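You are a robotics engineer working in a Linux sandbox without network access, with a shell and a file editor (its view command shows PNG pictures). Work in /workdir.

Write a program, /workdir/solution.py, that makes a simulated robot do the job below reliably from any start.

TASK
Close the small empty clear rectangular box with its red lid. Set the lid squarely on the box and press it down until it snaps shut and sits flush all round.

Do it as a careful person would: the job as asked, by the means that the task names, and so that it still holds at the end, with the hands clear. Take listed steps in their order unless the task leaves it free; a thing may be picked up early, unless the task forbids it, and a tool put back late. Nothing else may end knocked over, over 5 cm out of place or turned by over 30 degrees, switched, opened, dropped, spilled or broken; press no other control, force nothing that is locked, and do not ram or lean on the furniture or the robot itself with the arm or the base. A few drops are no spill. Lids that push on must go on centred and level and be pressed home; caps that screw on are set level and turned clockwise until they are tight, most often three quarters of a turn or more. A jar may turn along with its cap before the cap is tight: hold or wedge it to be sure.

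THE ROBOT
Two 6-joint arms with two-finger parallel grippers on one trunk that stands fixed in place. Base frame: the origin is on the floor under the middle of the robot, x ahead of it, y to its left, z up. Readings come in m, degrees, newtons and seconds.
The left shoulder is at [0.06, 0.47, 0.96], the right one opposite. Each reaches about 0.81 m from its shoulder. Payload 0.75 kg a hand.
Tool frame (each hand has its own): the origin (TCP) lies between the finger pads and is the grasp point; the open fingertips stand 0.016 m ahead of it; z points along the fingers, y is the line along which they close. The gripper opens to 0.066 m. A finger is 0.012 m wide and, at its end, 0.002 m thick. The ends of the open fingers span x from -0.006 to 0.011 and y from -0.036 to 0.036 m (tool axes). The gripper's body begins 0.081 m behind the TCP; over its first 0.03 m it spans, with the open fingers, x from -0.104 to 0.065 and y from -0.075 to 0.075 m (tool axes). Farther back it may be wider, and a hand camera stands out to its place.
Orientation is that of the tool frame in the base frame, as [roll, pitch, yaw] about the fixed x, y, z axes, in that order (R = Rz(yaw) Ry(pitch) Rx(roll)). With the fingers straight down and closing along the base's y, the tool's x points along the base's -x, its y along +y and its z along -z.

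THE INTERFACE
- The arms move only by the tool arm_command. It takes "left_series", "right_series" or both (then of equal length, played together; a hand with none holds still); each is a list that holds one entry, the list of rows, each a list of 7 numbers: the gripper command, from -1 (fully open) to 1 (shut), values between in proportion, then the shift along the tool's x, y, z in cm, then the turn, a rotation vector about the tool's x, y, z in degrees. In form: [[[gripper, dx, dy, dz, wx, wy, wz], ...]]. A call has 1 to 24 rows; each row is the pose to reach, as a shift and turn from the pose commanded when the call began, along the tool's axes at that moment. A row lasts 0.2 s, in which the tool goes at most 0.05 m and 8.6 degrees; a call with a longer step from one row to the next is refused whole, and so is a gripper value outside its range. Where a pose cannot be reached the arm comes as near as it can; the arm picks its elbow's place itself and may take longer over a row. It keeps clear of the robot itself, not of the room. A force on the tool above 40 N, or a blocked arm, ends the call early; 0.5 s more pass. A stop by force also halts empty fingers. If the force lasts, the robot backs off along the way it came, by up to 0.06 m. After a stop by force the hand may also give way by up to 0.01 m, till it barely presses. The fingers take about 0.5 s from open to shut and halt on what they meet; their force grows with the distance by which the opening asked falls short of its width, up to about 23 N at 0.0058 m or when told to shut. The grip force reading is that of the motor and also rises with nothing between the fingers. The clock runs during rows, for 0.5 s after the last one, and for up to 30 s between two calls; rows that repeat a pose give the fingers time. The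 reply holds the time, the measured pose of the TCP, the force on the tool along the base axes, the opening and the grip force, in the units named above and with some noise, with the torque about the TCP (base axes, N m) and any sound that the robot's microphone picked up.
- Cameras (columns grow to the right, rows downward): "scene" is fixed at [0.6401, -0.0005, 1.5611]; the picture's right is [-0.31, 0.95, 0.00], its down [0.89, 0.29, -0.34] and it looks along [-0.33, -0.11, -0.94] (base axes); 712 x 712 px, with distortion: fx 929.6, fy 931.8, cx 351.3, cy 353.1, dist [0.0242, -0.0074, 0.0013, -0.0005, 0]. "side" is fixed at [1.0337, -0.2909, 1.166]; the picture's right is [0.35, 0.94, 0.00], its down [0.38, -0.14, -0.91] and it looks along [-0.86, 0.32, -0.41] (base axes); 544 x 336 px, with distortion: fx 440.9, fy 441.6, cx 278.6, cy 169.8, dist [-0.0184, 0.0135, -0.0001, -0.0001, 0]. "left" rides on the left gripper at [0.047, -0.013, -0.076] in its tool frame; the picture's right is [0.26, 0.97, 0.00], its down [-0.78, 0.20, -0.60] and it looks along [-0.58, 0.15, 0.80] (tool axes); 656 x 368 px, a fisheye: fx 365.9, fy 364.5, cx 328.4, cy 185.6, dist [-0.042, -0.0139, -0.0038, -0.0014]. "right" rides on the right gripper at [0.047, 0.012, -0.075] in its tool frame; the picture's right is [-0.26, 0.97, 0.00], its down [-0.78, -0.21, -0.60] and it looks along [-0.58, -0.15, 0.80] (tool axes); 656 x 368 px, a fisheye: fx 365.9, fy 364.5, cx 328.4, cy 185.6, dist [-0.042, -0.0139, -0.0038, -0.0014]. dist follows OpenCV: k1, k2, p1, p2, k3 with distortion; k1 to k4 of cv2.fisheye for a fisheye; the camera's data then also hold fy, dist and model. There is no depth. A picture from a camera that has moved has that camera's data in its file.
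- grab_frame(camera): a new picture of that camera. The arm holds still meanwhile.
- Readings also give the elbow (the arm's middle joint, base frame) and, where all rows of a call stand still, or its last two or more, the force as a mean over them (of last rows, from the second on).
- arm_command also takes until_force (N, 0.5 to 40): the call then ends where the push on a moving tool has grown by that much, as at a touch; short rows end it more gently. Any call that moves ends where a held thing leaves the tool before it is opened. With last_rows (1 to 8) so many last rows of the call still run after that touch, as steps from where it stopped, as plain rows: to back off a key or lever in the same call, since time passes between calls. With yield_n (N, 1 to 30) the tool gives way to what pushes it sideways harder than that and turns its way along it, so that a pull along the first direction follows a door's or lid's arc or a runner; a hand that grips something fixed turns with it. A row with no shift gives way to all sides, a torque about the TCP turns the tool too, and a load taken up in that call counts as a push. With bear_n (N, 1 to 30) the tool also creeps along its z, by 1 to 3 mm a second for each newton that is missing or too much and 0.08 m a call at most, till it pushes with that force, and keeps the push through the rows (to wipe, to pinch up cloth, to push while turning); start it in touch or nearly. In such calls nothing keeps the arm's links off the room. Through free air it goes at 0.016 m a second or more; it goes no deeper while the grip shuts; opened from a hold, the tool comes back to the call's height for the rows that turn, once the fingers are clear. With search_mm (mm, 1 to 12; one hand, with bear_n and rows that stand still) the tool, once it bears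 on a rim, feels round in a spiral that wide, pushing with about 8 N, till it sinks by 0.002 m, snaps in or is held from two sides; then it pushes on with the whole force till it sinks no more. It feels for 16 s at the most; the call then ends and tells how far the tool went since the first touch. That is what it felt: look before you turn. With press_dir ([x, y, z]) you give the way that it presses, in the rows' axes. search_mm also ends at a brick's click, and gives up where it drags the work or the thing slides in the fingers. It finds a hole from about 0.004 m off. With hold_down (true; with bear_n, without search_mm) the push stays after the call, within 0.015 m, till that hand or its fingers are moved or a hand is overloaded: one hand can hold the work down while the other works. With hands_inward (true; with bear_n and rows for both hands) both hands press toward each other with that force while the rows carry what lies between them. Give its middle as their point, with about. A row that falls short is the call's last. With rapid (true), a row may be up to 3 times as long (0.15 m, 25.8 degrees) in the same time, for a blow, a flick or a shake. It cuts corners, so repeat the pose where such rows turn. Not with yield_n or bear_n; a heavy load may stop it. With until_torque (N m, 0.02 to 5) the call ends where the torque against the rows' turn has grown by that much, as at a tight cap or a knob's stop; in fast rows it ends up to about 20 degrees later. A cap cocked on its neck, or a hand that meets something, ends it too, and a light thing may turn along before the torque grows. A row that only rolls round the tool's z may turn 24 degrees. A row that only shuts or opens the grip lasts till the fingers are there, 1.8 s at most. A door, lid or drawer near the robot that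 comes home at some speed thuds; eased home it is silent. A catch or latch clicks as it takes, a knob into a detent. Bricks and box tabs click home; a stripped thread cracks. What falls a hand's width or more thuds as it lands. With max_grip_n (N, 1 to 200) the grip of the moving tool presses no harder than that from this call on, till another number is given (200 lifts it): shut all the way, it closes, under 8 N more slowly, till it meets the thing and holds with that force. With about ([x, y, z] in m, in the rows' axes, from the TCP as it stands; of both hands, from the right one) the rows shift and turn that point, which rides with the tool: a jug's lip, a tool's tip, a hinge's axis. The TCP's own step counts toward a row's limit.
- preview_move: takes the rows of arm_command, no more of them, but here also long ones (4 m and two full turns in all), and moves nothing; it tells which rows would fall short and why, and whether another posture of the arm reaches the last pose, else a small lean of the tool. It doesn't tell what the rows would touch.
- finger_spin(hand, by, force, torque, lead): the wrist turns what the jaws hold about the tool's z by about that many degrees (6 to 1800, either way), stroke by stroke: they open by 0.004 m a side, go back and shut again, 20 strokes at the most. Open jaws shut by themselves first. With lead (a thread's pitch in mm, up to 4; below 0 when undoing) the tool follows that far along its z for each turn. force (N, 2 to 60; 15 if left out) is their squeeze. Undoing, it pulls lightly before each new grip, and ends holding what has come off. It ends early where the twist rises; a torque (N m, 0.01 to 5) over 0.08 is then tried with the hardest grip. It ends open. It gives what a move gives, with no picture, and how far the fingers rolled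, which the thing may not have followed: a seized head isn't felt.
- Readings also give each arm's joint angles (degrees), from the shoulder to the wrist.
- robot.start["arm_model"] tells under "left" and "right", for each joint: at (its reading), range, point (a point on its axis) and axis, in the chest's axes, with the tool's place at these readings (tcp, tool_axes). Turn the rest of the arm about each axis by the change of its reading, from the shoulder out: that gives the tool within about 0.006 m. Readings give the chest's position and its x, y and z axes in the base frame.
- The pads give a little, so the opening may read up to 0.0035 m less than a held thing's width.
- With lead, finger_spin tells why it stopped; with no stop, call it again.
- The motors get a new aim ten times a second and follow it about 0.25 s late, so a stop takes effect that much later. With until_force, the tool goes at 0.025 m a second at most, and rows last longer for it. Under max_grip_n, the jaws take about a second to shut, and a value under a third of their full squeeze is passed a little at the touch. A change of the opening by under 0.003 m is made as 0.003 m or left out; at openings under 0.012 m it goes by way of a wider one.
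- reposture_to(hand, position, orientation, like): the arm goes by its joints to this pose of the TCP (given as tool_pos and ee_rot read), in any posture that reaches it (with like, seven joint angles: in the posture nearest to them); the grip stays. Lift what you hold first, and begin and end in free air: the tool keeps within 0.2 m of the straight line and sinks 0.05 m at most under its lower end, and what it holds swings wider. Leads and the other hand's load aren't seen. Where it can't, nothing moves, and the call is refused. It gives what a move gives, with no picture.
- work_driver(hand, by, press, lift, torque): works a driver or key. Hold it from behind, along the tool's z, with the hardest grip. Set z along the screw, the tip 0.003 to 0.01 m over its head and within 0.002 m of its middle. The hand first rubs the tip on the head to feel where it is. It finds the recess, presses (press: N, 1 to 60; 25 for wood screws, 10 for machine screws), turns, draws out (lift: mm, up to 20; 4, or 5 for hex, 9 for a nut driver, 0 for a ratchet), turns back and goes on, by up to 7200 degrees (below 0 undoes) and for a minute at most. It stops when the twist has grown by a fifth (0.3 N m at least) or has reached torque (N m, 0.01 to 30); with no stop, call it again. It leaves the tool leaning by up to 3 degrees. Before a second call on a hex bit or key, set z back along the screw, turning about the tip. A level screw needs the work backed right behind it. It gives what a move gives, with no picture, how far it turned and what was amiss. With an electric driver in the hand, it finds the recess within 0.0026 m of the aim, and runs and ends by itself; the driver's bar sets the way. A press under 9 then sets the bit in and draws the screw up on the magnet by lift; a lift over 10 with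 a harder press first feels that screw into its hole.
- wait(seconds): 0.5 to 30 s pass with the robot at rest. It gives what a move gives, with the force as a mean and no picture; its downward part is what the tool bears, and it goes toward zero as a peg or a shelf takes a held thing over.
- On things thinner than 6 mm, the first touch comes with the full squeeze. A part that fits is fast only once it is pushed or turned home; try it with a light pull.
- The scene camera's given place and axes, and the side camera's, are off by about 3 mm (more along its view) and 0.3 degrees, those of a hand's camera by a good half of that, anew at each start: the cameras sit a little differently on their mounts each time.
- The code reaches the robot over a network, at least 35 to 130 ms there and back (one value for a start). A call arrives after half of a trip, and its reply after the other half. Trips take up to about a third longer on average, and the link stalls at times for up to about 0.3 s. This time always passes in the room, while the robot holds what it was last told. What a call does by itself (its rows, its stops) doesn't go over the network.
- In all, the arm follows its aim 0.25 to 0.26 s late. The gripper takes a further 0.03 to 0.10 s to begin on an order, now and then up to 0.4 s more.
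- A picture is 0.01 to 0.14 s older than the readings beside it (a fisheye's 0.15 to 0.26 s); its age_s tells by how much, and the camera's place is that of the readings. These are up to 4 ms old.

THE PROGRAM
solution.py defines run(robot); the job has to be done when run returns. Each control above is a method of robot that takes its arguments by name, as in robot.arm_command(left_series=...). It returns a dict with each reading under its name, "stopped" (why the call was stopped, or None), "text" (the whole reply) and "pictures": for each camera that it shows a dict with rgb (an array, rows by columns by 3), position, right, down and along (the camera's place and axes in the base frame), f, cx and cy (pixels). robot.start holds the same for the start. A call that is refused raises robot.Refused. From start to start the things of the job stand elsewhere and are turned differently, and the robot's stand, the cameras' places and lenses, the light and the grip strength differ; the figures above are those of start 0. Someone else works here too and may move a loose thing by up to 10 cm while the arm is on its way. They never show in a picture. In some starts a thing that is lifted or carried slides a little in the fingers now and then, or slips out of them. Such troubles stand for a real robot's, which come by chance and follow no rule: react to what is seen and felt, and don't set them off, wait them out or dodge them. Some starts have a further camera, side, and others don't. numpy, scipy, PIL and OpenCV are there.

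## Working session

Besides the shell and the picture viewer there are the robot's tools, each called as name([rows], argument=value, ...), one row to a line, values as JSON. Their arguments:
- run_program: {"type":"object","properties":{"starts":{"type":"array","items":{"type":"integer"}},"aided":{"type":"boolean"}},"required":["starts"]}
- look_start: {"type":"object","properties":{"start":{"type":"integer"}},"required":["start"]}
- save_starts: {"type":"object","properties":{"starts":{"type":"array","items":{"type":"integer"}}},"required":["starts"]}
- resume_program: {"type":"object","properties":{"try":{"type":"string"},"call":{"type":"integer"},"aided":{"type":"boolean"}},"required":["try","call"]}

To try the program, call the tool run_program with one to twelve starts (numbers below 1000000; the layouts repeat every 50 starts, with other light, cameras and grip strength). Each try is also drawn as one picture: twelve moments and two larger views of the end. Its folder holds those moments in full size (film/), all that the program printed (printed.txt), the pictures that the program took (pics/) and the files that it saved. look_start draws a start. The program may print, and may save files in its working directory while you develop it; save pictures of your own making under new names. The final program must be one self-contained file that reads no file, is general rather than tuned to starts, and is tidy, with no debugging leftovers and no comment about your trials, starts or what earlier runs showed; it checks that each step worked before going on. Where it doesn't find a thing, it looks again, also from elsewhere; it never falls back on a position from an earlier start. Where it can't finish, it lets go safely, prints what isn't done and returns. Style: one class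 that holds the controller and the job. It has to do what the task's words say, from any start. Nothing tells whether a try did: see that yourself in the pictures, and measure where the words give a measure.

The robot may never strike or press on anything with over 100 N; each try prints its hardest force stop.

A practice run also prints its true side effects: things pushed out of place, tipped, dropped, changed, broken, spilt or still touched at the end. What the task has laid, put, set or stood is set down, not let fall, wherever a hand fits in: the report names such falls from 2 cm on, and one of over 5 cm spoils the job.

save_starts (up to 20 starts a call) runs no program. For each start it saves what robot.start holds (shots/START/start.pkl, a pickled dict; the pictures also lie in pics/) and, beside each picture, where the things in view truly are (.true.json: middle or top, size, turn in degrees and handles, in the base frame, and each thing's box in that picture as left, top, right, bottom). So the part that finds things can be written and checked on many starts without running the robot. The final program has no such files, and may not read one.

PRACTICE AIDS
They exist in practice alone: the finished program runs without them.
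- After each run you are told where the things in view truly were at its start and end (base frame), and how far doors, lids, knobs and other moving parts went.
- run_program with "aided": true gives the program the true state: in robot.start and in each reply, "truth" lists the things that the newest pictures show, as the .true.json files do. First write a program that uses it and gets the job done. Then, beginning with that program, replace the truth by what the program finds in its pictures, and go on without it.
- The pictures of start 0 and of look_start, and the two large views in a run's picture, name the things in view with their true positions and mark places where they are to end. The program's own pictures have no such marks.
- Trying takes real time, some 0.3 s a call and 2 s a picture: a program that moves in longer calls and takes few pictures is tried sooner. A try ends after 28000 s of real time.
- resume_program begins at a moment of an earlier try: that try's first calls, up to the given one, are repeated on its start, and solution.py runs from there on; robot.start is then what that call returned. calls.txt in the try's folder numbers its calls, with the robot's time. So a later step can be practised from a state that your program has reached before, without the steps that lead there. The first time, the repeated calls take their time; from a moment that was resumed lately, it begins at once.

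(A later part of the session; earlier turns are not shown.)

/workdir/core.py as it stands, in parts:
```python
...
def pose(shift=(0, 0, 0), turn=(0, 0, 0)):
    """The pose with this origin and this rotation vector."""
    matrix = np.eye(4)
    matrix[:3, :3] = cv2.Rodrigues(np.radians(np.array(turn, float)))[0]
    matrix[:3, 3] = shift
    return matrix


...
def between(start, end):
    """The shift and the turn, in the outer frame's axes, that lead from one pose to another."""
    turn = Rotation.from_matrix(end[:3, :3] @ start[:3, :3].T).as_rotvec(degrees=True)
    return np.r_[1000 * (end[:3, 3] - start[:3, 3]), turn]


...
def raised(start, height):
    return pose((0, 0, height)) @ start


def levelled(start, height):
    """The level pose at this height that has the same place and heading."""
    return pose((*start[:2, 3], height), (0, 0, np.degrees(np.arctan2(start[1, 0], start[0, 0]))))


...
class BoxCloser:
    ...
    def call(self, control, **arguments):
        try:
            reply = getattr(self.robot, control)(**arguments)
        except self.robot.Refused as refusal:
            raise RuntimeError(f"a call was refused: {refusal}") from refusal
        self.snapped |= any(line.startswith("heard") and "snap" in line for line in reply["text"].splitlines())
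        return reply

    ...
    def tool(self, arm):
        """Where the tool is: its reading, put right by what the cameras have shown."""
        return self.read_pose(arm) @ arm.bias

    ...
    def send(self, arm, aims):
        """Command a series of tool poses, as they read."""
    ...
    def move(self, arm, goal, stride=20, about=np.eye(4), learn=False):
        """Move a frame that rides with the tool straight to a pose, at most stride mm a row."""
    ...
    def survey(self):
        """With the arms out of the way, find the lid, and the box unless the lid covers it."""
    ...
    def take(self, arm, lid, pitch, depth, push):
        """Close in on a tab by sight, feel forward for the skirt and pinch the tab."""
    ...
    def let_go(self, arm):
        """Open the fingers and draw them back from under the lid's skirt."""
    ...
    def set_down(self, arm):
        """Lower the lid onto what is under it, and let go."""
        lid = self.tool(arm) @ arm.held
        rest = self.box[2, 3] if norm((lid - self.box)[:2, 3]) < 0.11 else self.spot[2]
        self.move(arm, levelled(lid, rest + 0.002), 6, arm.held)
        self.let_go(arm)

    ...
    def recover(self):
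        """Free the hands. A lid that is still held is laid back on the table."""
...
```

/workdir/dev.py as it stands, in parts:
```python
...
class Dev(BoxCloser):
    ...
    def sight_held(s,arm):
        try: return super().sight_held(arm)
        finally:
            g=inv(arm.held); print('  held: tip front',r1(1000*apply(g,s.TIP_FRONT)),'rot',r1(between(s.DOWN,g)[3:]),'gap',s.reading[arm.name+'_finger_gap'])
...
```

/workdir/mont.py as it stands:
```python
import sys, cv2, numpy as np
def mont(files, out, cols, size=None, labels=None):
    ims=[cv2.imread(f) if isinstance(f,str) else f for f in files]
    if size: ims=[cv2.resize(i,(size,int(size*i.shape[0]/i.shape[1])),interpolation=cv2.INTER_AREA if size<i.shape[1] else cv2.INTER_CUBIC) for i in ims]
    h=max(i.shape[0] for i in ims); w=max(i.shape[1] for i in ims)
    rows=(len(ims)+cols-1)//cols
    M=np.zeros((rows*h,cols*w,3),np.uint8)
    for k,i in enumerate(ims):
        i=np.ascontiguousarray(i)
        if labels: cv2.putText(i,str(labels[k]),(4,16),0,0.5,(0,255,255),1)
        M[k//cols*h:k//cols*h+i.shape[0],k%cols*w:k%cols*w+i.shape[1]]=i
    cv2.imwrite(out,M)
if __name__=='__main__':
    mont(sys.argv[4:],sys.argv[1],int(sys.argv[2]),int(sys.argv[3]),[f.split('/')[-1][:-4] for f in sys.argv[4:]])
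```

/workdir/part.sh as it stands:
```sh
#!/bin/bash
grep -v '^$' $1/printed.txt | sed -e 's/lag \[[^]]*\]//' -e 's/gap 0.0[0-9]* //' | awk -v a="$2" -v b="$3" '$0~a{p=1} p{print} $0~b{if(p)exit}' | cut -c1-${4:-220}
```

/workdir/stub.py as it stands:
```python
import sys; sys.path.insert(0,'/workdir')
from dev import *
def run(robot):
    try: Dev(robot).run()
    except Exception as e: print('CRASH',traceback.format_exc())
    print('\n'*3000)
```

View /workdir/v/a.png

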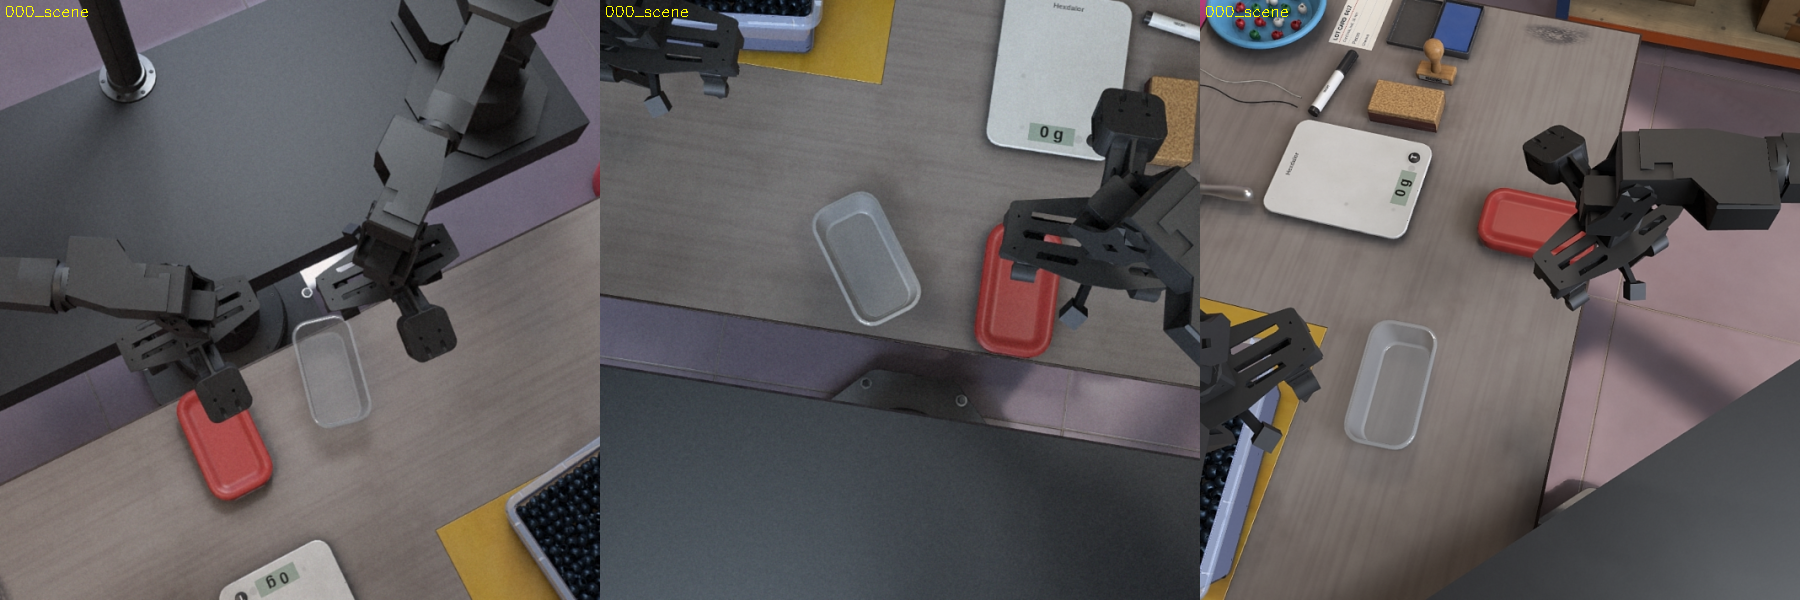

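```bash
cd /workdir; cat > solution.py <<'E'
import sys; sys.path.insert(0,'/workdir')
from dev import *
def run(robot):
    b=Dev(robot); arm=b.arms[0]
    for pitch in (18,12,6,0):
        try:
            b.survey(); lid=b.lid if b.lid[0,0]>0 else b.lid@b.ABOUT_FACE
            b.take(arm,lid,pitch,0,0.006)
            here=b.tool(arm); b.move(arm,raised(here,0.03),5); b.sight_held(arm)
            h=arm.aim
            for amp in (0.01,0.02,0.04):
                b.send(arm,[raised(h,amp),h,raised(h,amp),h,raised(h,amp),h,h]); b.sight_held(arm)
            b.set_down(arm)
        except RuntimeError as e:
            print('Trouble',e); b.holder=None; b.recover()
    print('\n'*3000)
E
```

```text
(no output)
```

run_program(starts=[2,11], aided=true)

```text
start 2: the program ran to its end; ended at 215 s after 146 calls; force stops 0; side effects: none; picture: runs/018_start2/film.png
truly, at the start (base frame, m): sample box middle [0.453, 0.059, 0.75], turned -142.0 degrees; lid middle [0.46, -0.177, 0.738], turned -135.0 degrees; kitchen scale tare button middle [0.657, -0.078, 0.739], slid to -0.0 (shut 0.0, open 0.002); storage box middle [0.423, 0.416, 0.788], turned -129.0 degrees; kitchen scale middle [0.679, 0.021, 0.729], turned -45.0 degrees
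truly, at the end (base frame, m): sample box middle [0.453, 0.059, 0.75], turned -142.0 degrees; storage box middle [0.423, 0.416, 0.788], turned -129.0 degrees; burred cord lock middle [0.302, 0.673, 0.73], turned -50.0 degrees; cord lock middle [0.379, 0.697, 0.73], turned -53.0 degrees; cord lock middle [0.385, 0.712, 0.73], turned -173.0 degrees; plastic dish middle [0.328, 0.724, 0.739], turned -135.0 degrees; burred cord lock middle [0.352, 0.72, 0.73], turned -87.0 degrees; cord lock middle [0.385, 0.728, 0.73], turned 5.0 degrees; cord lock without plunger middle [0.328, 0.741, 0.73], turned -95.0 degrees; black cord lock plunger middle [0.285, 0.744, 0.73], slid to -0.0 (shut 0.0, open 0.003); cord lock middle [0.382, 0.745, 0.73], turned -145.0 degrees; cord lock middle [0.289, 0.75, 0.73], turned -125.0 degrees; cord lock middle [0.312, 0.755, 0.73], turned 15.0 degrees; cord lock middle [0.351, 0.756, 0.73], turned -165.0 degrees; round tub middle [0.617, 0.62, 0.774], turned -135.0 degrees; burred cord lock middle [0.373, 0.76, 0.73], turned -105.0 degrees
truly, parts that move: kitchen scale tare button slides from 0 (shut) to 2 (open) mm: -0 at the start, -0 to -0 on the way, -0 at the end; black cord lock plunger slides from 0 (shut) to 3 (open) mm: -0 at the start, -0 to -0 on the way, -0 at the end

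start 11: the program ran to its end; ended at 195 s after 126 calls; force stops 0; side effects: none; picture: runs/018_start11/film.png
truly, at the start (base frame, m): sample box middle [0.355, 0.127, 0.75], turned -87.0 degrees; lid middle [0.53, -0.106, 0.738], turned -135.0 degrees
truly, at the end (base frame, m): sample box middle [0.355, 0.127, 0.75], turned -87.0 degrees; storage box middle [0.494, 0.486, 0.788], turned -129.0 degrees
truly, parts that move: kitchen scale tare button slides from 0 (shut) to 2 (open) mm: -0 at the start, -0 to -0 on the way, -0 at the end
```

```bash
cd /workdir; cp solution.py x1.py; cp stub.py solution.py; for r in runs/018*; do echo $r; grep -E '== take|held:|Trouble|!!|== set' $r/printed.txt | cut -c1-150; done
```

```text
runs/018_start11
== take call 3 t 6.8 right [ 0.5313 -0.1052  0.7349] rpy [ 0.   0.  44.8] 18 0 0.006
  held: tip front [-82.1   0.3  -7. ] rot [  0.1 -17.7  -1.8] gap 0.0487
  held: tip front [-81.9   0.2  -7.2] rot [  0.1 -17.8  -1.7] gap 0.0487
  held: tip front [-81.9   0.3  -6.9] rot [  0.1 -17.9  -1.8] gap 0.0487
  held: tip front [-81.7   0.2  -7. ] rot [ -0.  -17.9  -1.7] gap 0.0487
  held: tip front [-81.9   0.1  -6.9] rot [  0.  -17.6  -1.7] gap 0.0487
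== set_down call 26 t 38.9 right
== take call 32 t 52.3 right [ 0.5379 -0.101   0.7349] rpy [ 0.   0.  46.3] 12 0 0.006
  held: tip front [-82.9   0.2  -6.9] rot [  0.  -11.8   1.1] gap 0.0487
  held: tip front [-83.3   0.4  -6.3] rot [ -0.2 -11.3  -0.5] gap 0.0487
  held: tip front [-82.3   0.3  -6.4] rot [ -0.1 -11.1   0.6] gap 0.0487
  held: tip front [-81.9   0.2  -7.5] rot [  0.4 -12.5   0.6] gap 0.0487
  held: tip front [-81.5   0.3  -7.5] rot [  0.5 -12.4   0.6] gap 0.0487
  held: tip front [-81.4   0.   -7.6] rot [  0.3 -12.6   0.6] gap 0.0487
  held: tip front [-81.7   0.5  -7.4] rot [  0.3 -12.2   0.7] gap 0.0487
== set_down call 74 t 110.4 right
== take call 80 t 124.3 right [ 0.5693 -0.0851  0.7349] rpy [ 0.  0. 45.] 6 0 0.006
  held: tip front [-84.4   0.1  -8.4] rot [-0.3 -5.9 -0.3] gap 0.0487
  held: tip front [-84.2   0.3  -8.6] rot [-0.8 -6.1  0.1] gap 0.0487
  held: tip front [-83.9   0.   -8. ] rot [-0.2 -5.7  0.2] gap 0.0487
  held: tip front [-83.8   0.2  -8.1] rot [-0.2 -6.   0.2] gap 0.0487
  held: tip front [-83.9   0.1  -7.9] rot [-0.1 -5.9  0.2] gap 0.0487
  held: tip front [-84.1   0.1  -8.1] rot [ 0.1 -5.9  0.4] gap 0.0487
  held: tip front [-83.7   0.2  -8.3] rot [-0.2 -5.9  0.3] gap 0.0487
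== set_down call 120 t 180.5 right
== take call 126 t 194.9 right [ 0.5931 -0.0657  0.7349] rpy [ 0.   0.  44.6] 0 0 0.006
Trouble the right arm cannot reach that place
runs/018_start2
== take call 3 t 6.0 right [ 0.4628 -0.1818  0.7336] rpy [ 0.   0.  44.7] 18 0 0.006
  held: tip front [-83.2   1.2  -5.3] rot [  0.9 -17.4   1.1] gap 0.0486
  held: tip front [-81.4   0.9  -6.3] rot [ -0.4 -17.4   0.9] gap 0.0486
  held: tip front [-81.2   0.7  -6.3] rot [ -0.4 -17.4   0.9] gap 0.0486
  held: tip front [-80.8   0.7  -6.3] rot [ -0.3 -17.4   1. ] gap 0.0486
  held: tip front [-81.1   0.7  -6.4] rot [ -0.6 -17.4   0.9] gap 0.0486
  held: tip front [-80.9   0.8  -6.4] rot [ -0.7 -17.4   0.9] gap 0.0486
== set_down call 34 t 49.2 right
== take call 40 t 61.1 right [ 0.4796 -0.1773  0.7336] rpy [ 0.   0.  42.1] 12 0 0.006
  held: tip front [-82.1   0.7  -7.4] rot [ -0.3 -12.   -1.5] gap 0.049
  held: tip front [-82.1   0.2  -7.5] rot [ -0.2 -12.2  -1.5] gap 0.049
  held: tip front [-82.    0.6  -7.5] rot [ -0.2 -12.3  -1.5] gap 0.049
  held: tip front [-81.9   0.9  -7. ] rot [ -0.2 -12.3  -1.5] gap 0.049
  held: tip front [-82.1   0.6  -7.7] rot [ -0.1 -12.5  -1.6] gap 0.049
== set_down call 62 t 90.0 right
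== take call 68 t 101.5 right [ 0.4853 -0.1713  0.7336] rpy [ 0.   0.  43.3] 6 0 0.006
  held: tip front [-84.1   0.5  -8.3] rot [-0.8 -5.4  0.4] gap 0.049
  held: tip front [-85.7   0.7  -7.8] rot [ 0.1 -6.  -0.8] gap 0.0486
  held: tip front [-84.    0.6  -8. ] rot [-0.6 -5.9 -0.6] gap 0.0486
Trouble the fingers get too little of the tab
== take call 109 t 160.3 right [ 0.5046 -0.1611  0.7336] rpy [ 0.   0.  43.8] 0 0 0.006
  held: tip front [-87.7   0.5  -9.6] rot [-0.5 -0.1  0.4] gap 0.0483
  held: tip front [-87.8   0.8  -9.8] rot [-0.5  0.3 -0.4] gap 0.0483
  held: tip front [-87.9   0.6  -8.9] rot [-0.2  0.6  0.1] gap 0.0483
Trouble the fingers get too little of the tab
```

```bash
cd /workdir; cat > solution.py <<'E'
import sys; sys.path.insert(0,'/workdir')
from dev import *
def run(robot):
    b=Dev(robot); arm=b.arms[0]
    for pitch in (28,20,14,9):
        try:
            b.survey(); lid=b.lid if b.lid[0,0]>0 else b.lid@b.ABOUT_FACE
            b.take(arm,lid,pitch,0,0.005)
            here=b.tool(arm); b.move(arm,raised(here,0.025),5); b.move(arm,b.tool(arm)@arm.held@pose((-0.008,0,0)),5,arm.held); b.sight_held(arm); h0=arm.held
            for n in (14,10,7,5,3.5,2.5,1.5):
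                b.reading=b.call('arm_command',right_series=[[[1,0,0,0,0,0,0]]*5],max_grip_n=n); print('held: grip',n,b.reading['right_finger_force'])
                b.sight_held(arm)
                if norm(between(h0,arm.held)[3:])>4: break
            b.reading=b.call('arm_command',right_series=[[[1,0,0,0,0,0,0]]*2],max_grip_n=200)
            b.move(arm,levelled(b.tool(arm)@h0,b.spot[2]+0.002),6,h0); b.let_go(arm)
        except RuntimeError as e:
            print('Trouble',e); b.holder=None;b.reading=b.call('arm_command',right_series=[[[1,0,0,0,0,0,0]]*2],max_grip_n=200); b.recover()
    print('\n'*3000)
E
```

```text
(no output)
```

run_program(starts=[4,13], aided=true)

```text
start 4: the program ran to its end; ended at 207 s after 151 calls; force stops 0; side effects: none; picture: runs/019_start4/film.png
truly, at the start (base frame, m): sample box middle [0.434, 0.05, 0.75], turned 34.0 degrees; storage box middle [0.493, 0.416, 0.788], turned -129.0 degrees; lid middle [0.53, -0.177, 0.738], turned -135.0 degrees; kitchen scale middle [0.75, 0.021, 0.729], turned -45.0 degrees
truly, at the end (base frame, m): sample box middle [0.434, 0.05, 0.75], turned 34.0 degrees; lid middle [0.517, -0.199, 0.733], turned -135.0 degrees; storage box middle [0.493, 0.416, 0.788], turned -129.0 degrees; kitchen scale tare button middle [0.728, -0.078, 0.739], slid to -0.0 (shut 0.0, open 0.002); cord lock middle [0.449, 0.697, 0.73], turned -53.0 degrees; plastic dish middle [0.399, 0.724, 0.739], turned -135.0 degrees; burred cord lock middle [0.423, 0.72, 0.73], turned -87.0 degrees; sanding block middle [0.824, -0.117, 0.735], turned -133.0 degrees; cord lock middle [0.456, 0.712, 0.73], turned -173.0 degrees; black cord lock plunger middle [0.356, 0.744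, 0.73], slid to -0.0 (shut 0.0, open 0.003); cord lock without plunger middle [0.398, 0.741, 0.73], turned -95.0 degrees; cord lock middle [0.36, 0.75, 0.73], turned -125.0 degrees; cord lock middle [0.456, 0.728, 0.73], turned 5.0 degrees; cord lock middle [0.383, 0.755, 0.73], turned 15.0 degrees; kitchen scale middle [0.75, 0.021, 0.729], turned -45.0 degrees; rubber stamp middle [0.863, -0.191, 0.759], turned -135.0 degrees
truly, parts that move: black cord lock plunger slides from 0 (shut) to 3 (open) mm: -0 at the start, -0 to -0 on the way, -0 at the end; kitchen scale tare button slides from 0 (shut) to 2 (open) mm: -0 at the start, -0 to -0 on the way, -0 at the end

start 13: the program ran to its end; ended at 192 s after 138 calls; force stops 1, the hardest at 40 N; side effects: none; picture: runs/019_start13/film.png
truly, at the start (base frame, m): sample box middle [0.395, 0.043, 0.75], turned -139.0 degrees; lid middle [0.53, -0.106, 0.738], turned -135.0 degrees
truly, at the end (base frame, m): sample box middle [0.395, 0.043, 0.75], turned -139.0 degrees; storage box middle [0.493, 0.487, 0.788], turned -129.0 degrees; cord lock middle [0.449, 0.767, 0.73], turned -53.0 degrees
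truly, parts that move: kitchen scale tare button slides from 0 (shut) to 2 (open) mm: -0 at the start, -0 to -0 on the way, -0 at the end
```

```bash
cd /workdir; cp solution.py x2.py; cp stub.py solution.py; for r in runs/019*; do echo $r; grep -E '== take|held:|Trouble|!!|== set' $r/printed.txt | cut -c1-150 | awk '/held: grip/{printf "%s",$0; next} {print}'; done
```

```text
runs/019_start13
== take call 3 t 6.2 right [ 0.533  -0.1059  0.7258] rpy [ 0.   0.  45.4] 28 0 0.005
  held: tip front [-79.2   0.1  -4.6] rot [  0.1 -28.6   0.1] gap 0.049
  held: tip front [-79.2   0.1  -5. ] rot [  0.  -28.8   0. ] gap 0.049
held: grip 14 15.5  held: tip front [-79.3   0.   -5.1] rot [  0.1 -28.7   0. ] gap 0.0491
held: grip 10 10.5  held: tip front [-79.4   0.1  -5. ] rot [  0.1 -28.8   0.1] gap 0.0493
held: grip 7 7.0  held: tip front [-79.2   0.2  -5.2] rot [  0.1 -28.8   0.1] gap 0.0496
held: grip 5 5.6  held: tip front [-78.8   0.1  -5.5] rot [  0.1 -29.    0.1] gap 0.0496
held: grip 3.5 5.0  held: tip front [-79.    0.1  -5.4] rot [  0.1 -28.9   0.1] gap 0.0496
held: grip 2.5 2.9  held: tip front [-78.8  -0.1  -5. ] rot [ -0.1 -31.5  -0.3] gap 0.0498
held: grip 1.5 3.1  held: tip front [-78.9  -0.1  -4.5] rot [ -0.1 -33.   -0.6] gap 0.0498
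== take call 42 t 58.8 right [ 0.5315 -0.1098  0.7258] rpy [ 0.   0.  45.8] 20 0 0.005
  held: tip front [-80.5   0.2  -6.3] rot [ -0.  -20.4   0.3] gap 0.049
  held: tip front [-80.1  -0.2  -6.7] rot [ -0.  -20.6   0.1] gap 0.049
held: grip 14 15.4  held: tip front [-80.3  -0.   -6.7] rot [ -0.1 -20.7   0.2] gap 0.0491
held: grip 10 10.9  held: tip front [-80.2  -0.1  -6.8] rot [ -0.  -20.7   0.2] gap 0.0493
held: grip 7 7.7  held: tip front [-80.   -0.1  -7. ] rot [  0.  -20.7   0.2] gap 0.0496
held: grip 5 5.4  held: tip front [-80.    0.1  -7. ] rot [ -0.1 -20.7   0.2] gap 0.0496
held: grip 3.5 5.7  held: tip front [-80.    0.1  -6.9] rot [ -0.1 -20.8   0.2] gap 0.0496
held: grip 2.5 2.8  held: tip front [-79.8  -0.   -6.7] rot [ -0.1 -24.5  -0.1] gap 0.0498
held: grip 1.5 3.2  held: tip front [-80.1   0.1  -6.1] rot [ -0.2 -27.1  -0.3] gap 0.0498
== take call 79 t 106.8 right [ 0.5316 -0.1144  0.7258] rpy [ 0.   0.  45.4] 14 0 0.005
  held: tip front [-82.3  -0.   -7.6] rot [ -0.  -13.5   0. ] gap 0.049
  held: tip front [-81.9  -0.2  -8.1] rot [  0.2 -14.1  -0.1] gap 0.049
held: grip 14 15.4  held: tip front [-81.8  -0.4  -7.9] rot [  0.2 -14.1  -0.1] gap 0.0491
held: grip 10 10.6  held: tip front [-81.9  -0.1  -7.9] rot [  0.3 -14.1  -0.1] gap 0.0494
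held: grip 7 8.1  held: tip front [-82.    0.2  -8.2] rot [  0.3 -14.1  -0.1] gap 0.0496
held: grip 5 5.3  held: tip front [-82.   -0.2  -8. ] rot [  0.2 -14.1  -0. ] gap 0.0496
held: grip 3.5 5.6  held: tip front [-82.   -0.2  -7.9] rot [  0.3 -14.1  -0. ] gap 0.0496
held: grip 2.5 2.9  held: tip front [-81.1  -0.1  -7.6] rot [ -0.4 -22.3  -0.1] gap 0.0498
== take call 114 t 153.3 right [ 0.5285 -0.1169  0.7258] rpy [ 0.   0.  45.2] 9 0 0.005
  held: tip front [-83.5  -0.   -7.2] rot [ 0.6 -8.2 -1.1] gap 0.049
   !! 133 stops so far: 1, the hardest at 40 N
   !! 133 stopped in row 5 (right hand): the force on the tool passed its limit at 40 N (the readings are from after the stop); the commanded pose is 
Trouble the right arm was stopped: stopped in row 5 (right hand): the force on the tool passed its limit at 40 N (the readings are from after the stop
   !! 134 stops so far: 1, the hardest at 40 N
   !! 135 stops so far: 1, the hardest at 40 N
   !! 136 stops so far: 1, the hardest at 40 N
   !! 137 stops so far: 1, the hardest at 40 N
   !! 138 stops so far: 1, the hardest at 40 N
runs/019_start4
== take call 3 t 5.9 right [ 0.5381 -0.179   0.7279] rpy [ 0.   0.  45.4] 28 0 0.005
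  held: tip front [-79.6   0.1  -4.8] rot [ -0.8 -28.6  -0.8] gap 0.0486
  held: tip front [-79.2   0.3  -4.4] rot [ -0.8 -28.9  -0.8] gap 0.0486
held: grip 14 14.0  held: tip front [-78.9   0.2  -4.9] rot [ -0.8 -28.9  -0.8] gap 0.0493
held: grip 10 10.3  held: tip front [-78.8   0.4  -4.9] rot [ -0.8 -28.9  -0.7] gap 0.0493
held: grip 7 7.3  held: tip front [-78.7   0.3  -5. ] rot [ -0.8 -28.9  -0.7] gap 0.0496
held: grip 5 7.3  held: tip front [-78.7   0.4  -5. ] rot [ -0.8 -28.9  -0.7] gap 0.0496
held: grip 3.5 4.0  held: tip front [-79.    0.3  -4.9] rot [ -0.8 -29.   -0.8] gap 0.0496
held: grip 2.5 4.3  held: tip front [-78.9   0.3  -4.9] rot [ -0.7 -29.   -0.8] gap 0.0496
held: grip 1.5 4.3  held: tip front [-78.8   0.3  -5. ] rot [ -0.7 -29.1  -0.6] gap 0.0496
== take call 40 t 58.2 right [ 0.539  -0.185   0.7279] rpy [ 0.   0.  45.3] 20 0 0.005
  held: tip front [-80.3   0.6  -6.5] rot [ -0.2 -20.2   0.1] gap 0.0486
  held: tip front [-80.2   0.4  -7. ] rot [ -0.3 -20.5   0.1] gap 0.0486
held: grip 14 14.3  held: tip front [-79.9   0.3  -7.2] rot [ -0.3 -20.5   0.1] gap 0.0493
held: grip 10 10.7  held: tip front [-79.8   0.3  -7.3] rot [ -0.2 -20.6   0.1] gap 0.0493
held: grip 7 7.8  held: tip front [-79.7   0.2  -7.1] rot [ -0.3 -20.6   0. ] gap 0.0496
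held: grip 5 6.7  held: tip front [-79.8   0.3  -7.1] rot [ -0.2 -20.6   0. ] gap 0.0496
held: grip 3.5 4.1  held: tip front [-79.8   0.4  -7.5] rot [ -0.3 -20.6   0. ] gap 0.0496
held: grip 2.5 4.2  held: tip front [-79.7   0.4  -7.5] rot [ -0.3 -20.6   0.1] gap 0.0496
held: grip 1.5 4.1  held: tip front [-79.6   0.4  -7.5] rot [ -0.3 -20.7   0.1] gap 0.0496
== take call 77 t 107.7 right [ 0.5325 -0.1892  0.7279] rpy [ 0.   0.  46.2] 14 0 0.005
  held: tip front [-82.4   0.4  -6.5] rot [  0.  -14.   -0.8] gap 0.049
  held: tip front [-81.7   0.3  -6.9] rot [  0.1 -15.1  -1.1] gap 0.0486
held: grip 14 13.8  held: tip front [-81.9   0.4  -7. ] rot [  0.1 -15.1  -1.2] gap 0.0493
held: grip 10 9.9  held: tip front [-81.6   0.3  -7.1] rot [  0.  -15.2  -1.1] gap 0.0493
held: grip 7 7.2  held: tip front [-81.6   0.3  -7.2] rot [  0.1 -15.2  -1.1] gap 0.0496
held: grip 5 7.2  held: tip front [-81.7   0.6  -7. ] rot [  0.2 -15.1  -1.1] gap 0.0496
held: grip 3.5 4.3  held: tip front [-81.8   0.3  -7.3] rot [ -0.  -15.3  -1.1] gap 0.0496
held: grip 2.5 3.4  held: tip front [-81.8   0.3  -7.2] rot [  0.  -15.3  -1.1] gap 0.0496
held: grip 1.5 4.1  held: tip front [-81.9   0.3  -7.2] rot [  0.1 -15.2  -1.2] gap 0.0496
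== take call 114 t 158.0 right [ 0.527  -0.195   0.7279] rpy [ 0.   0.  46.6] 9 0 0.005
  held: tip front [-82.7   0.4  -9.1] rot [ 0.2 -9.   1.1] gap 0.049
  held: tip front [-82.5   0.4  -9.1] rot [ 0.3 -9.2  1.2] gap 0.0486
held: grip 14 14.6  held: tip front [-82.4   0.6  -9.4] rot [ 0.3 -9.2  1.2] gap 0.0493
held: grip 10 10.1  held: tip front [-82.5   0.4  -9.4] rot [ 0.3 -9.3  1.2] gap 0.0493
held: grip 7 6.6  held: tip front [-82.5   0.4  -9.4] rot [ 0.3 -9.4  1.2] gap 0.0496
held: grip 5 6.7  held: tip front [-82.5   0.1  -9.5] rot [ 0.3 -9.3  1.2] gap 0.0496
held: grip 3.5 4.3  held: tip front [-82.2   0.   -9.5] rot [ 0.3 -9.4  1.2] gap 0.0496
held: grip 2.5 3.8  held: tip front [-82.    0.2  -9.7] rot [ 0.3 -9.5  1.1] gap 0.0496
held: grip 1.5 4.4  held: tip front [-82.1   0.2  -9.6] rot [ 0.2 -9.5  1.1] gap 0.0496
```

```bash
cd /workdir; ./part.sh runs/019_start13 '== take call 114' '== recover' 230 | cut -c1-170; grep -E '^ +[0-9]+ r err' runs/019_start13/printed.txt | sed -e 's/lag.*//' | awk '{print}' | sed -n 1,14p
```

```text
== take call 114 t 153.3 right [ 0.5285 -0.1169  0.7258] rpy [ 0.   0.  45.2] 9 0 0.005
    115 r err [-0.  -0.6 -0.9  0.1 -0.1  0. ] q [ 35.  22.  84.   2.  65. -11.] F [-12.0, -9.1, -0.7]   box [0.395, 0.043, 0.75] -139.0 t0 lid [0.527, -0.117, 0.733] -135
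    116 r err [-1.3  0.3 -0.4  0.1 -0.1  0.2] q [ 35.  33.  93.   2.  45. -12.] F [2.0, 1.0, 5.9]   box [0.395, 0.043, 0.75] -139.0 t0 lid [0.527, -0.117, 0.733] -135.0 t
  [117] lid right share 0.95 [ 0.5247 -0.1154  0.7207] rpy [-1.3 -2.1 47.6] d [-3.8  1.4 -5.   0.6 -2.4  2.4]  box [0.395, 0.043, 0.75] -139.0 t0 lid [0.527, -0.117, 0.73
    118 r err [-1.7  0.7 -0.9 -0.   0.1  0.1] q [ 35.  38.  98.   2.  33. -14.] F [1.2, -1.0, 4.9]  
  [119] lid right share 0.99 [ 0.5296 -0.1134  0.7253] rpy [ 0.3 -0.2 45.5] d [ 1.1  3.5 -0.5  0.4  0.1  0.3]  box [0.395, 0.043, 0.75] -139.0 t0 lid [0.527, -0.117, 0.73
    121 r err [-0.1  0.9  0.4  0.2 -0.  -0. ] q [ 35.  42.  95.   3.  32. -15.] F [-10.0, -7.2, 6.6]  
  [122] lid right share 0.69 [ 0.5289 -0.1161  0.7268] rpy [ 0.2 -0.2 45.2] d [ 0.4  0.8  1.1  0.3 -0.1  0. ]  box [0.395, 0.043, 0.75] -139.0 t0 lid [0.527, -0.117, 0.73
    123 r err [ 0.2 -0.1 -0.3 -0.1 -0.1  0. ] q [ 35.  43.  94.   3.  32. -15.] F [-11.5, -8.3, 5.1]  
    124 r err [ 0.3 -0.3  0.2 -0.1 -0.1  0.3] q [ 35.  44.  92.   3.  33. -16.] F [-10.1, -8.9, 4.9]   box [0.395, 0.043, 0.75] -139.0 t0 lid [0.527, -0.117, 0.733] -135.
    125 r err [-1.2 -2.3  3.1 -0.2  0.2 -0.2] q [ 35.  44.  91.   3.  34. -15.] F [-17.9, -14.0, 14.1]   box [0.395, 0.043, 0.75] -139.0 t0 lid [0.527, -0.117, 0.733] -13
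  [127] lid right share 0.47 [ 0.5306 -0.1167  0.7262] rpy [-0.5 -0.3 45.9] d [-0.6  1.7 -0.1  0.1 -1.   1.1]  box [0.395, 0.043, 0.75] -139.0 t0 lid [0.528, -0.117, 0.73
  [127] lid right share 0.47 [ 0.5306 -0.1167  0.7262] rpy [-0.5 -0.3 45.9] d [-0.6  1.8 -0.1  0.1 -1.   1.1]  box [0.395, 0.043, 0.75] -139.0 t0 lid [0.528, -0.117, 0.73
  held: tip front [-83.5  -0.   -7.2] rot [ 0.6 -8.2 -1.1] gap 0.049
    129 r err [0.7 0.  0.1 0.1 0.  0. ] q [ 35.  42.  95.   3.  32. -17.] F [13.3, 9.1, -8.0]  
  [130] lid right share 0.68 [ 0.5295 -0.117   0.7257] rpy [ 0.2 -0.1 45.9] d [-1.2 -0.3 -0.5  0.3  0.6 -0.1]  box [0.395, 0.043, 0.75] -139.0 t0 lid [0.528, -0.117, 0.73
    131 r err [ 0.2 -1.   0.4 -0.2 -0.2 -0.1] q [ 35.  43.  94.   3.  32. -17.] F [-11.8, -8.1, 4.7]  
    132 r err [-0.1 -1.8 -0.1 -0.2  0.2 -0.5] q [ 35.  44.  91.   4.  34. -16.] F [-11.6, -7.8, 8.6]   box [0.395, 0.043, 0.75] -139.0 t0 lid [0.528, -0.117, 0.733] -134.
   !! 133 stops so far: 1, the hardest at 40 N
   !! 133 stopped in row 5 (right hand): the force on the tool passed its limit at 40 N (the readings are from after the stop); the commanded pose is now the measured one
    133 r err [-1.6 -4.2  3.4 -0.5  0.7 -1. ] q [ 35.  44.  91.   3.  35. -16.] F [2.6, 0.1, 0.1]   box [0.395, 0.043, 0.75] -139.0 t0 lid [0.528, -0.117, 0.733] -134.0 t
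Trouble the right arm was stopped: stopped in row 5 (right hand): the force on the tool passed its limit at 40 N (the readings are from after the stop); the commanded pos
   !! 134 stops so far: 1, the hardest at 40 N
== recover call 134 t 183.1
    1 r err [-1.6 -0.4  1.5  0.9 -0.6 -0.2] q [  3. -17. 115.   1.  81.   3.] F [11.2, 0.7, 3.7] gap 0.0659 
    4 r err [-0.2  1.2  0.   0.3 -0.1  0.1] q [ 33.  10. 107.  10.  36. -19.] F [-6.2, -3.4, 2.8] gap 0.0659 
    5 r err [-0.6  0.1  0.5  0.2 -0.1 -0.2] q [ 33.  25. 114.  24.  14. -34.] F [1.9, 1.1, 5.9] gap 0.0659 
    7 r err [-0.6 -1.  -0.6  0.1 -0.  -0.1] q [ 35.  34. 108.  25.  12. -36.] F [-7.4, -5.4, 8.0] gap 0.0659 
    10 r err [-0.1  2.6  0.4 -0.2  0.  -0.2] q [ 35.  38. 106.  27.  11. -39.] F [-7.2, -5.7, 8.1] gap 0.061 
    11 r err [-0.1  1.1 -0.   0.1 -0.  -0. ] q [ 35.  38. 106.  31.  10. -43.] F [10.0, 8.6, -10.0] gap 0.061 
    13 r err [-1.1 -1.7 -0.5  0.   0.2 -0.2] q [ 35.  38. 106.  30.  11. -41.] F [-9.1, -6.0, 5.5] gap 0.061 
    14 r err [ 0.9 -0.1  0.2  0.   0.1 -0.3] q [ 35.  38. 105.  28.  11. -40.] F [-10.1, -6.7, 6.2] gap 0.061 
    15 r err [ 0.4 -0.2  0.2 -0.1 -0.   0.1] q [ 35.  39. 103.  26.  12. -38.] F [-10.0, -7.4, 6.1] gap 0.061 
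    16 r err [-0.6 -0.1  1.5  0.2  0.  -0. ] q [ 35.  40. 103.  27.  12. -39.] F [-12.3, -10.0, 11.0] gap 0.0609 
    19 r err [-0.8 -0.6 -1.6 -0.2 -0.1 -0.1] q [ 35.  37. 103.  21.  14. -32.] F [9.5, 5.2, -12.4] gap 0.049 
    20 r err [-0.3 -0.4  0.   0.2 -0.1  0. ] q [ 35.  35. 106.  24.  13. -35.] F [12.5, 8.9, -9.0] gap 0.049 
    37 r err [ 1.2  0.3  1.6 -0.1 -0.2 -0. ] q [ 35.  39. 105.  32.  10. -44.] F [-8.4, -4.3, 8.2] gap 0.049 
    39 r err [ 0.5 -0.5  0.7  0.1  0.1  0. ] q [ 34.  34. 110.  38.  10. -51.] F [11.1, 6.7, -9.3] gap 0.0659 
```

```bash
cd /workdir; ls runs/014_start2; grep -v '^$' runs/014_start2/printed.txt | head -20; python - <<'E'
import sys; sys.path.insert(0,'.')
from mont import mont; import glob
mont(sorted(glob.glob('runs/014_start2/film/*.png')),'v/a.png',4,400,[f[-10:] for f in sorted(glob.glob('runs/014_start2/film/*.png'))])
E
cat runs/014_start2/calls.txt | head -40
```

```text
calls.txt
film
film.png
pics
printed.txt
solution.py
1 2.8 s arm_command
2 6.0 s arm_command
3 6.0 s grab_frame
4 11.6 s arm_command
5 14.0 s arm_command
6 14.0 s grab_frame
7 16.2 s arm_command
8 16.3 s grab_frame
9 18.1 s arm_command
10 18.2 s grab_frame
11 19.8 s arm_command
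12 21.2 s arm_command
13 22.6 s arm_command
14 24.5 s arm_command
15 26.3 s arm_command
16 26.4 s grab_frame
17 28.4 s arm_command
18 28.5 s grab_frame
19 31.1 s arm_command
20 35.5 s arm_command
21 35.7 s grab_frame
22 35.8 s grab_frame
23 38.4 s arm_command
24 40.0 s arm_command
25 41.4 s arm_command
26 42.8 s arm_command
27 44.4 s arm_command
28 45.7 s arm_command
29 45.8 s grab_frame
30 45.9 s grab_frame
31 47.5 s arm_command
32 48.9 s arm_command
33 50.3 s arm_command
34 50.4 s grab_frame
35 50.5 s grab_frame
36 52.1 s arm_command
37 53.5 s arm_command
38 54.9 s arm_command
39 56.3 s arm_command
40 58.9 s arm_command
```

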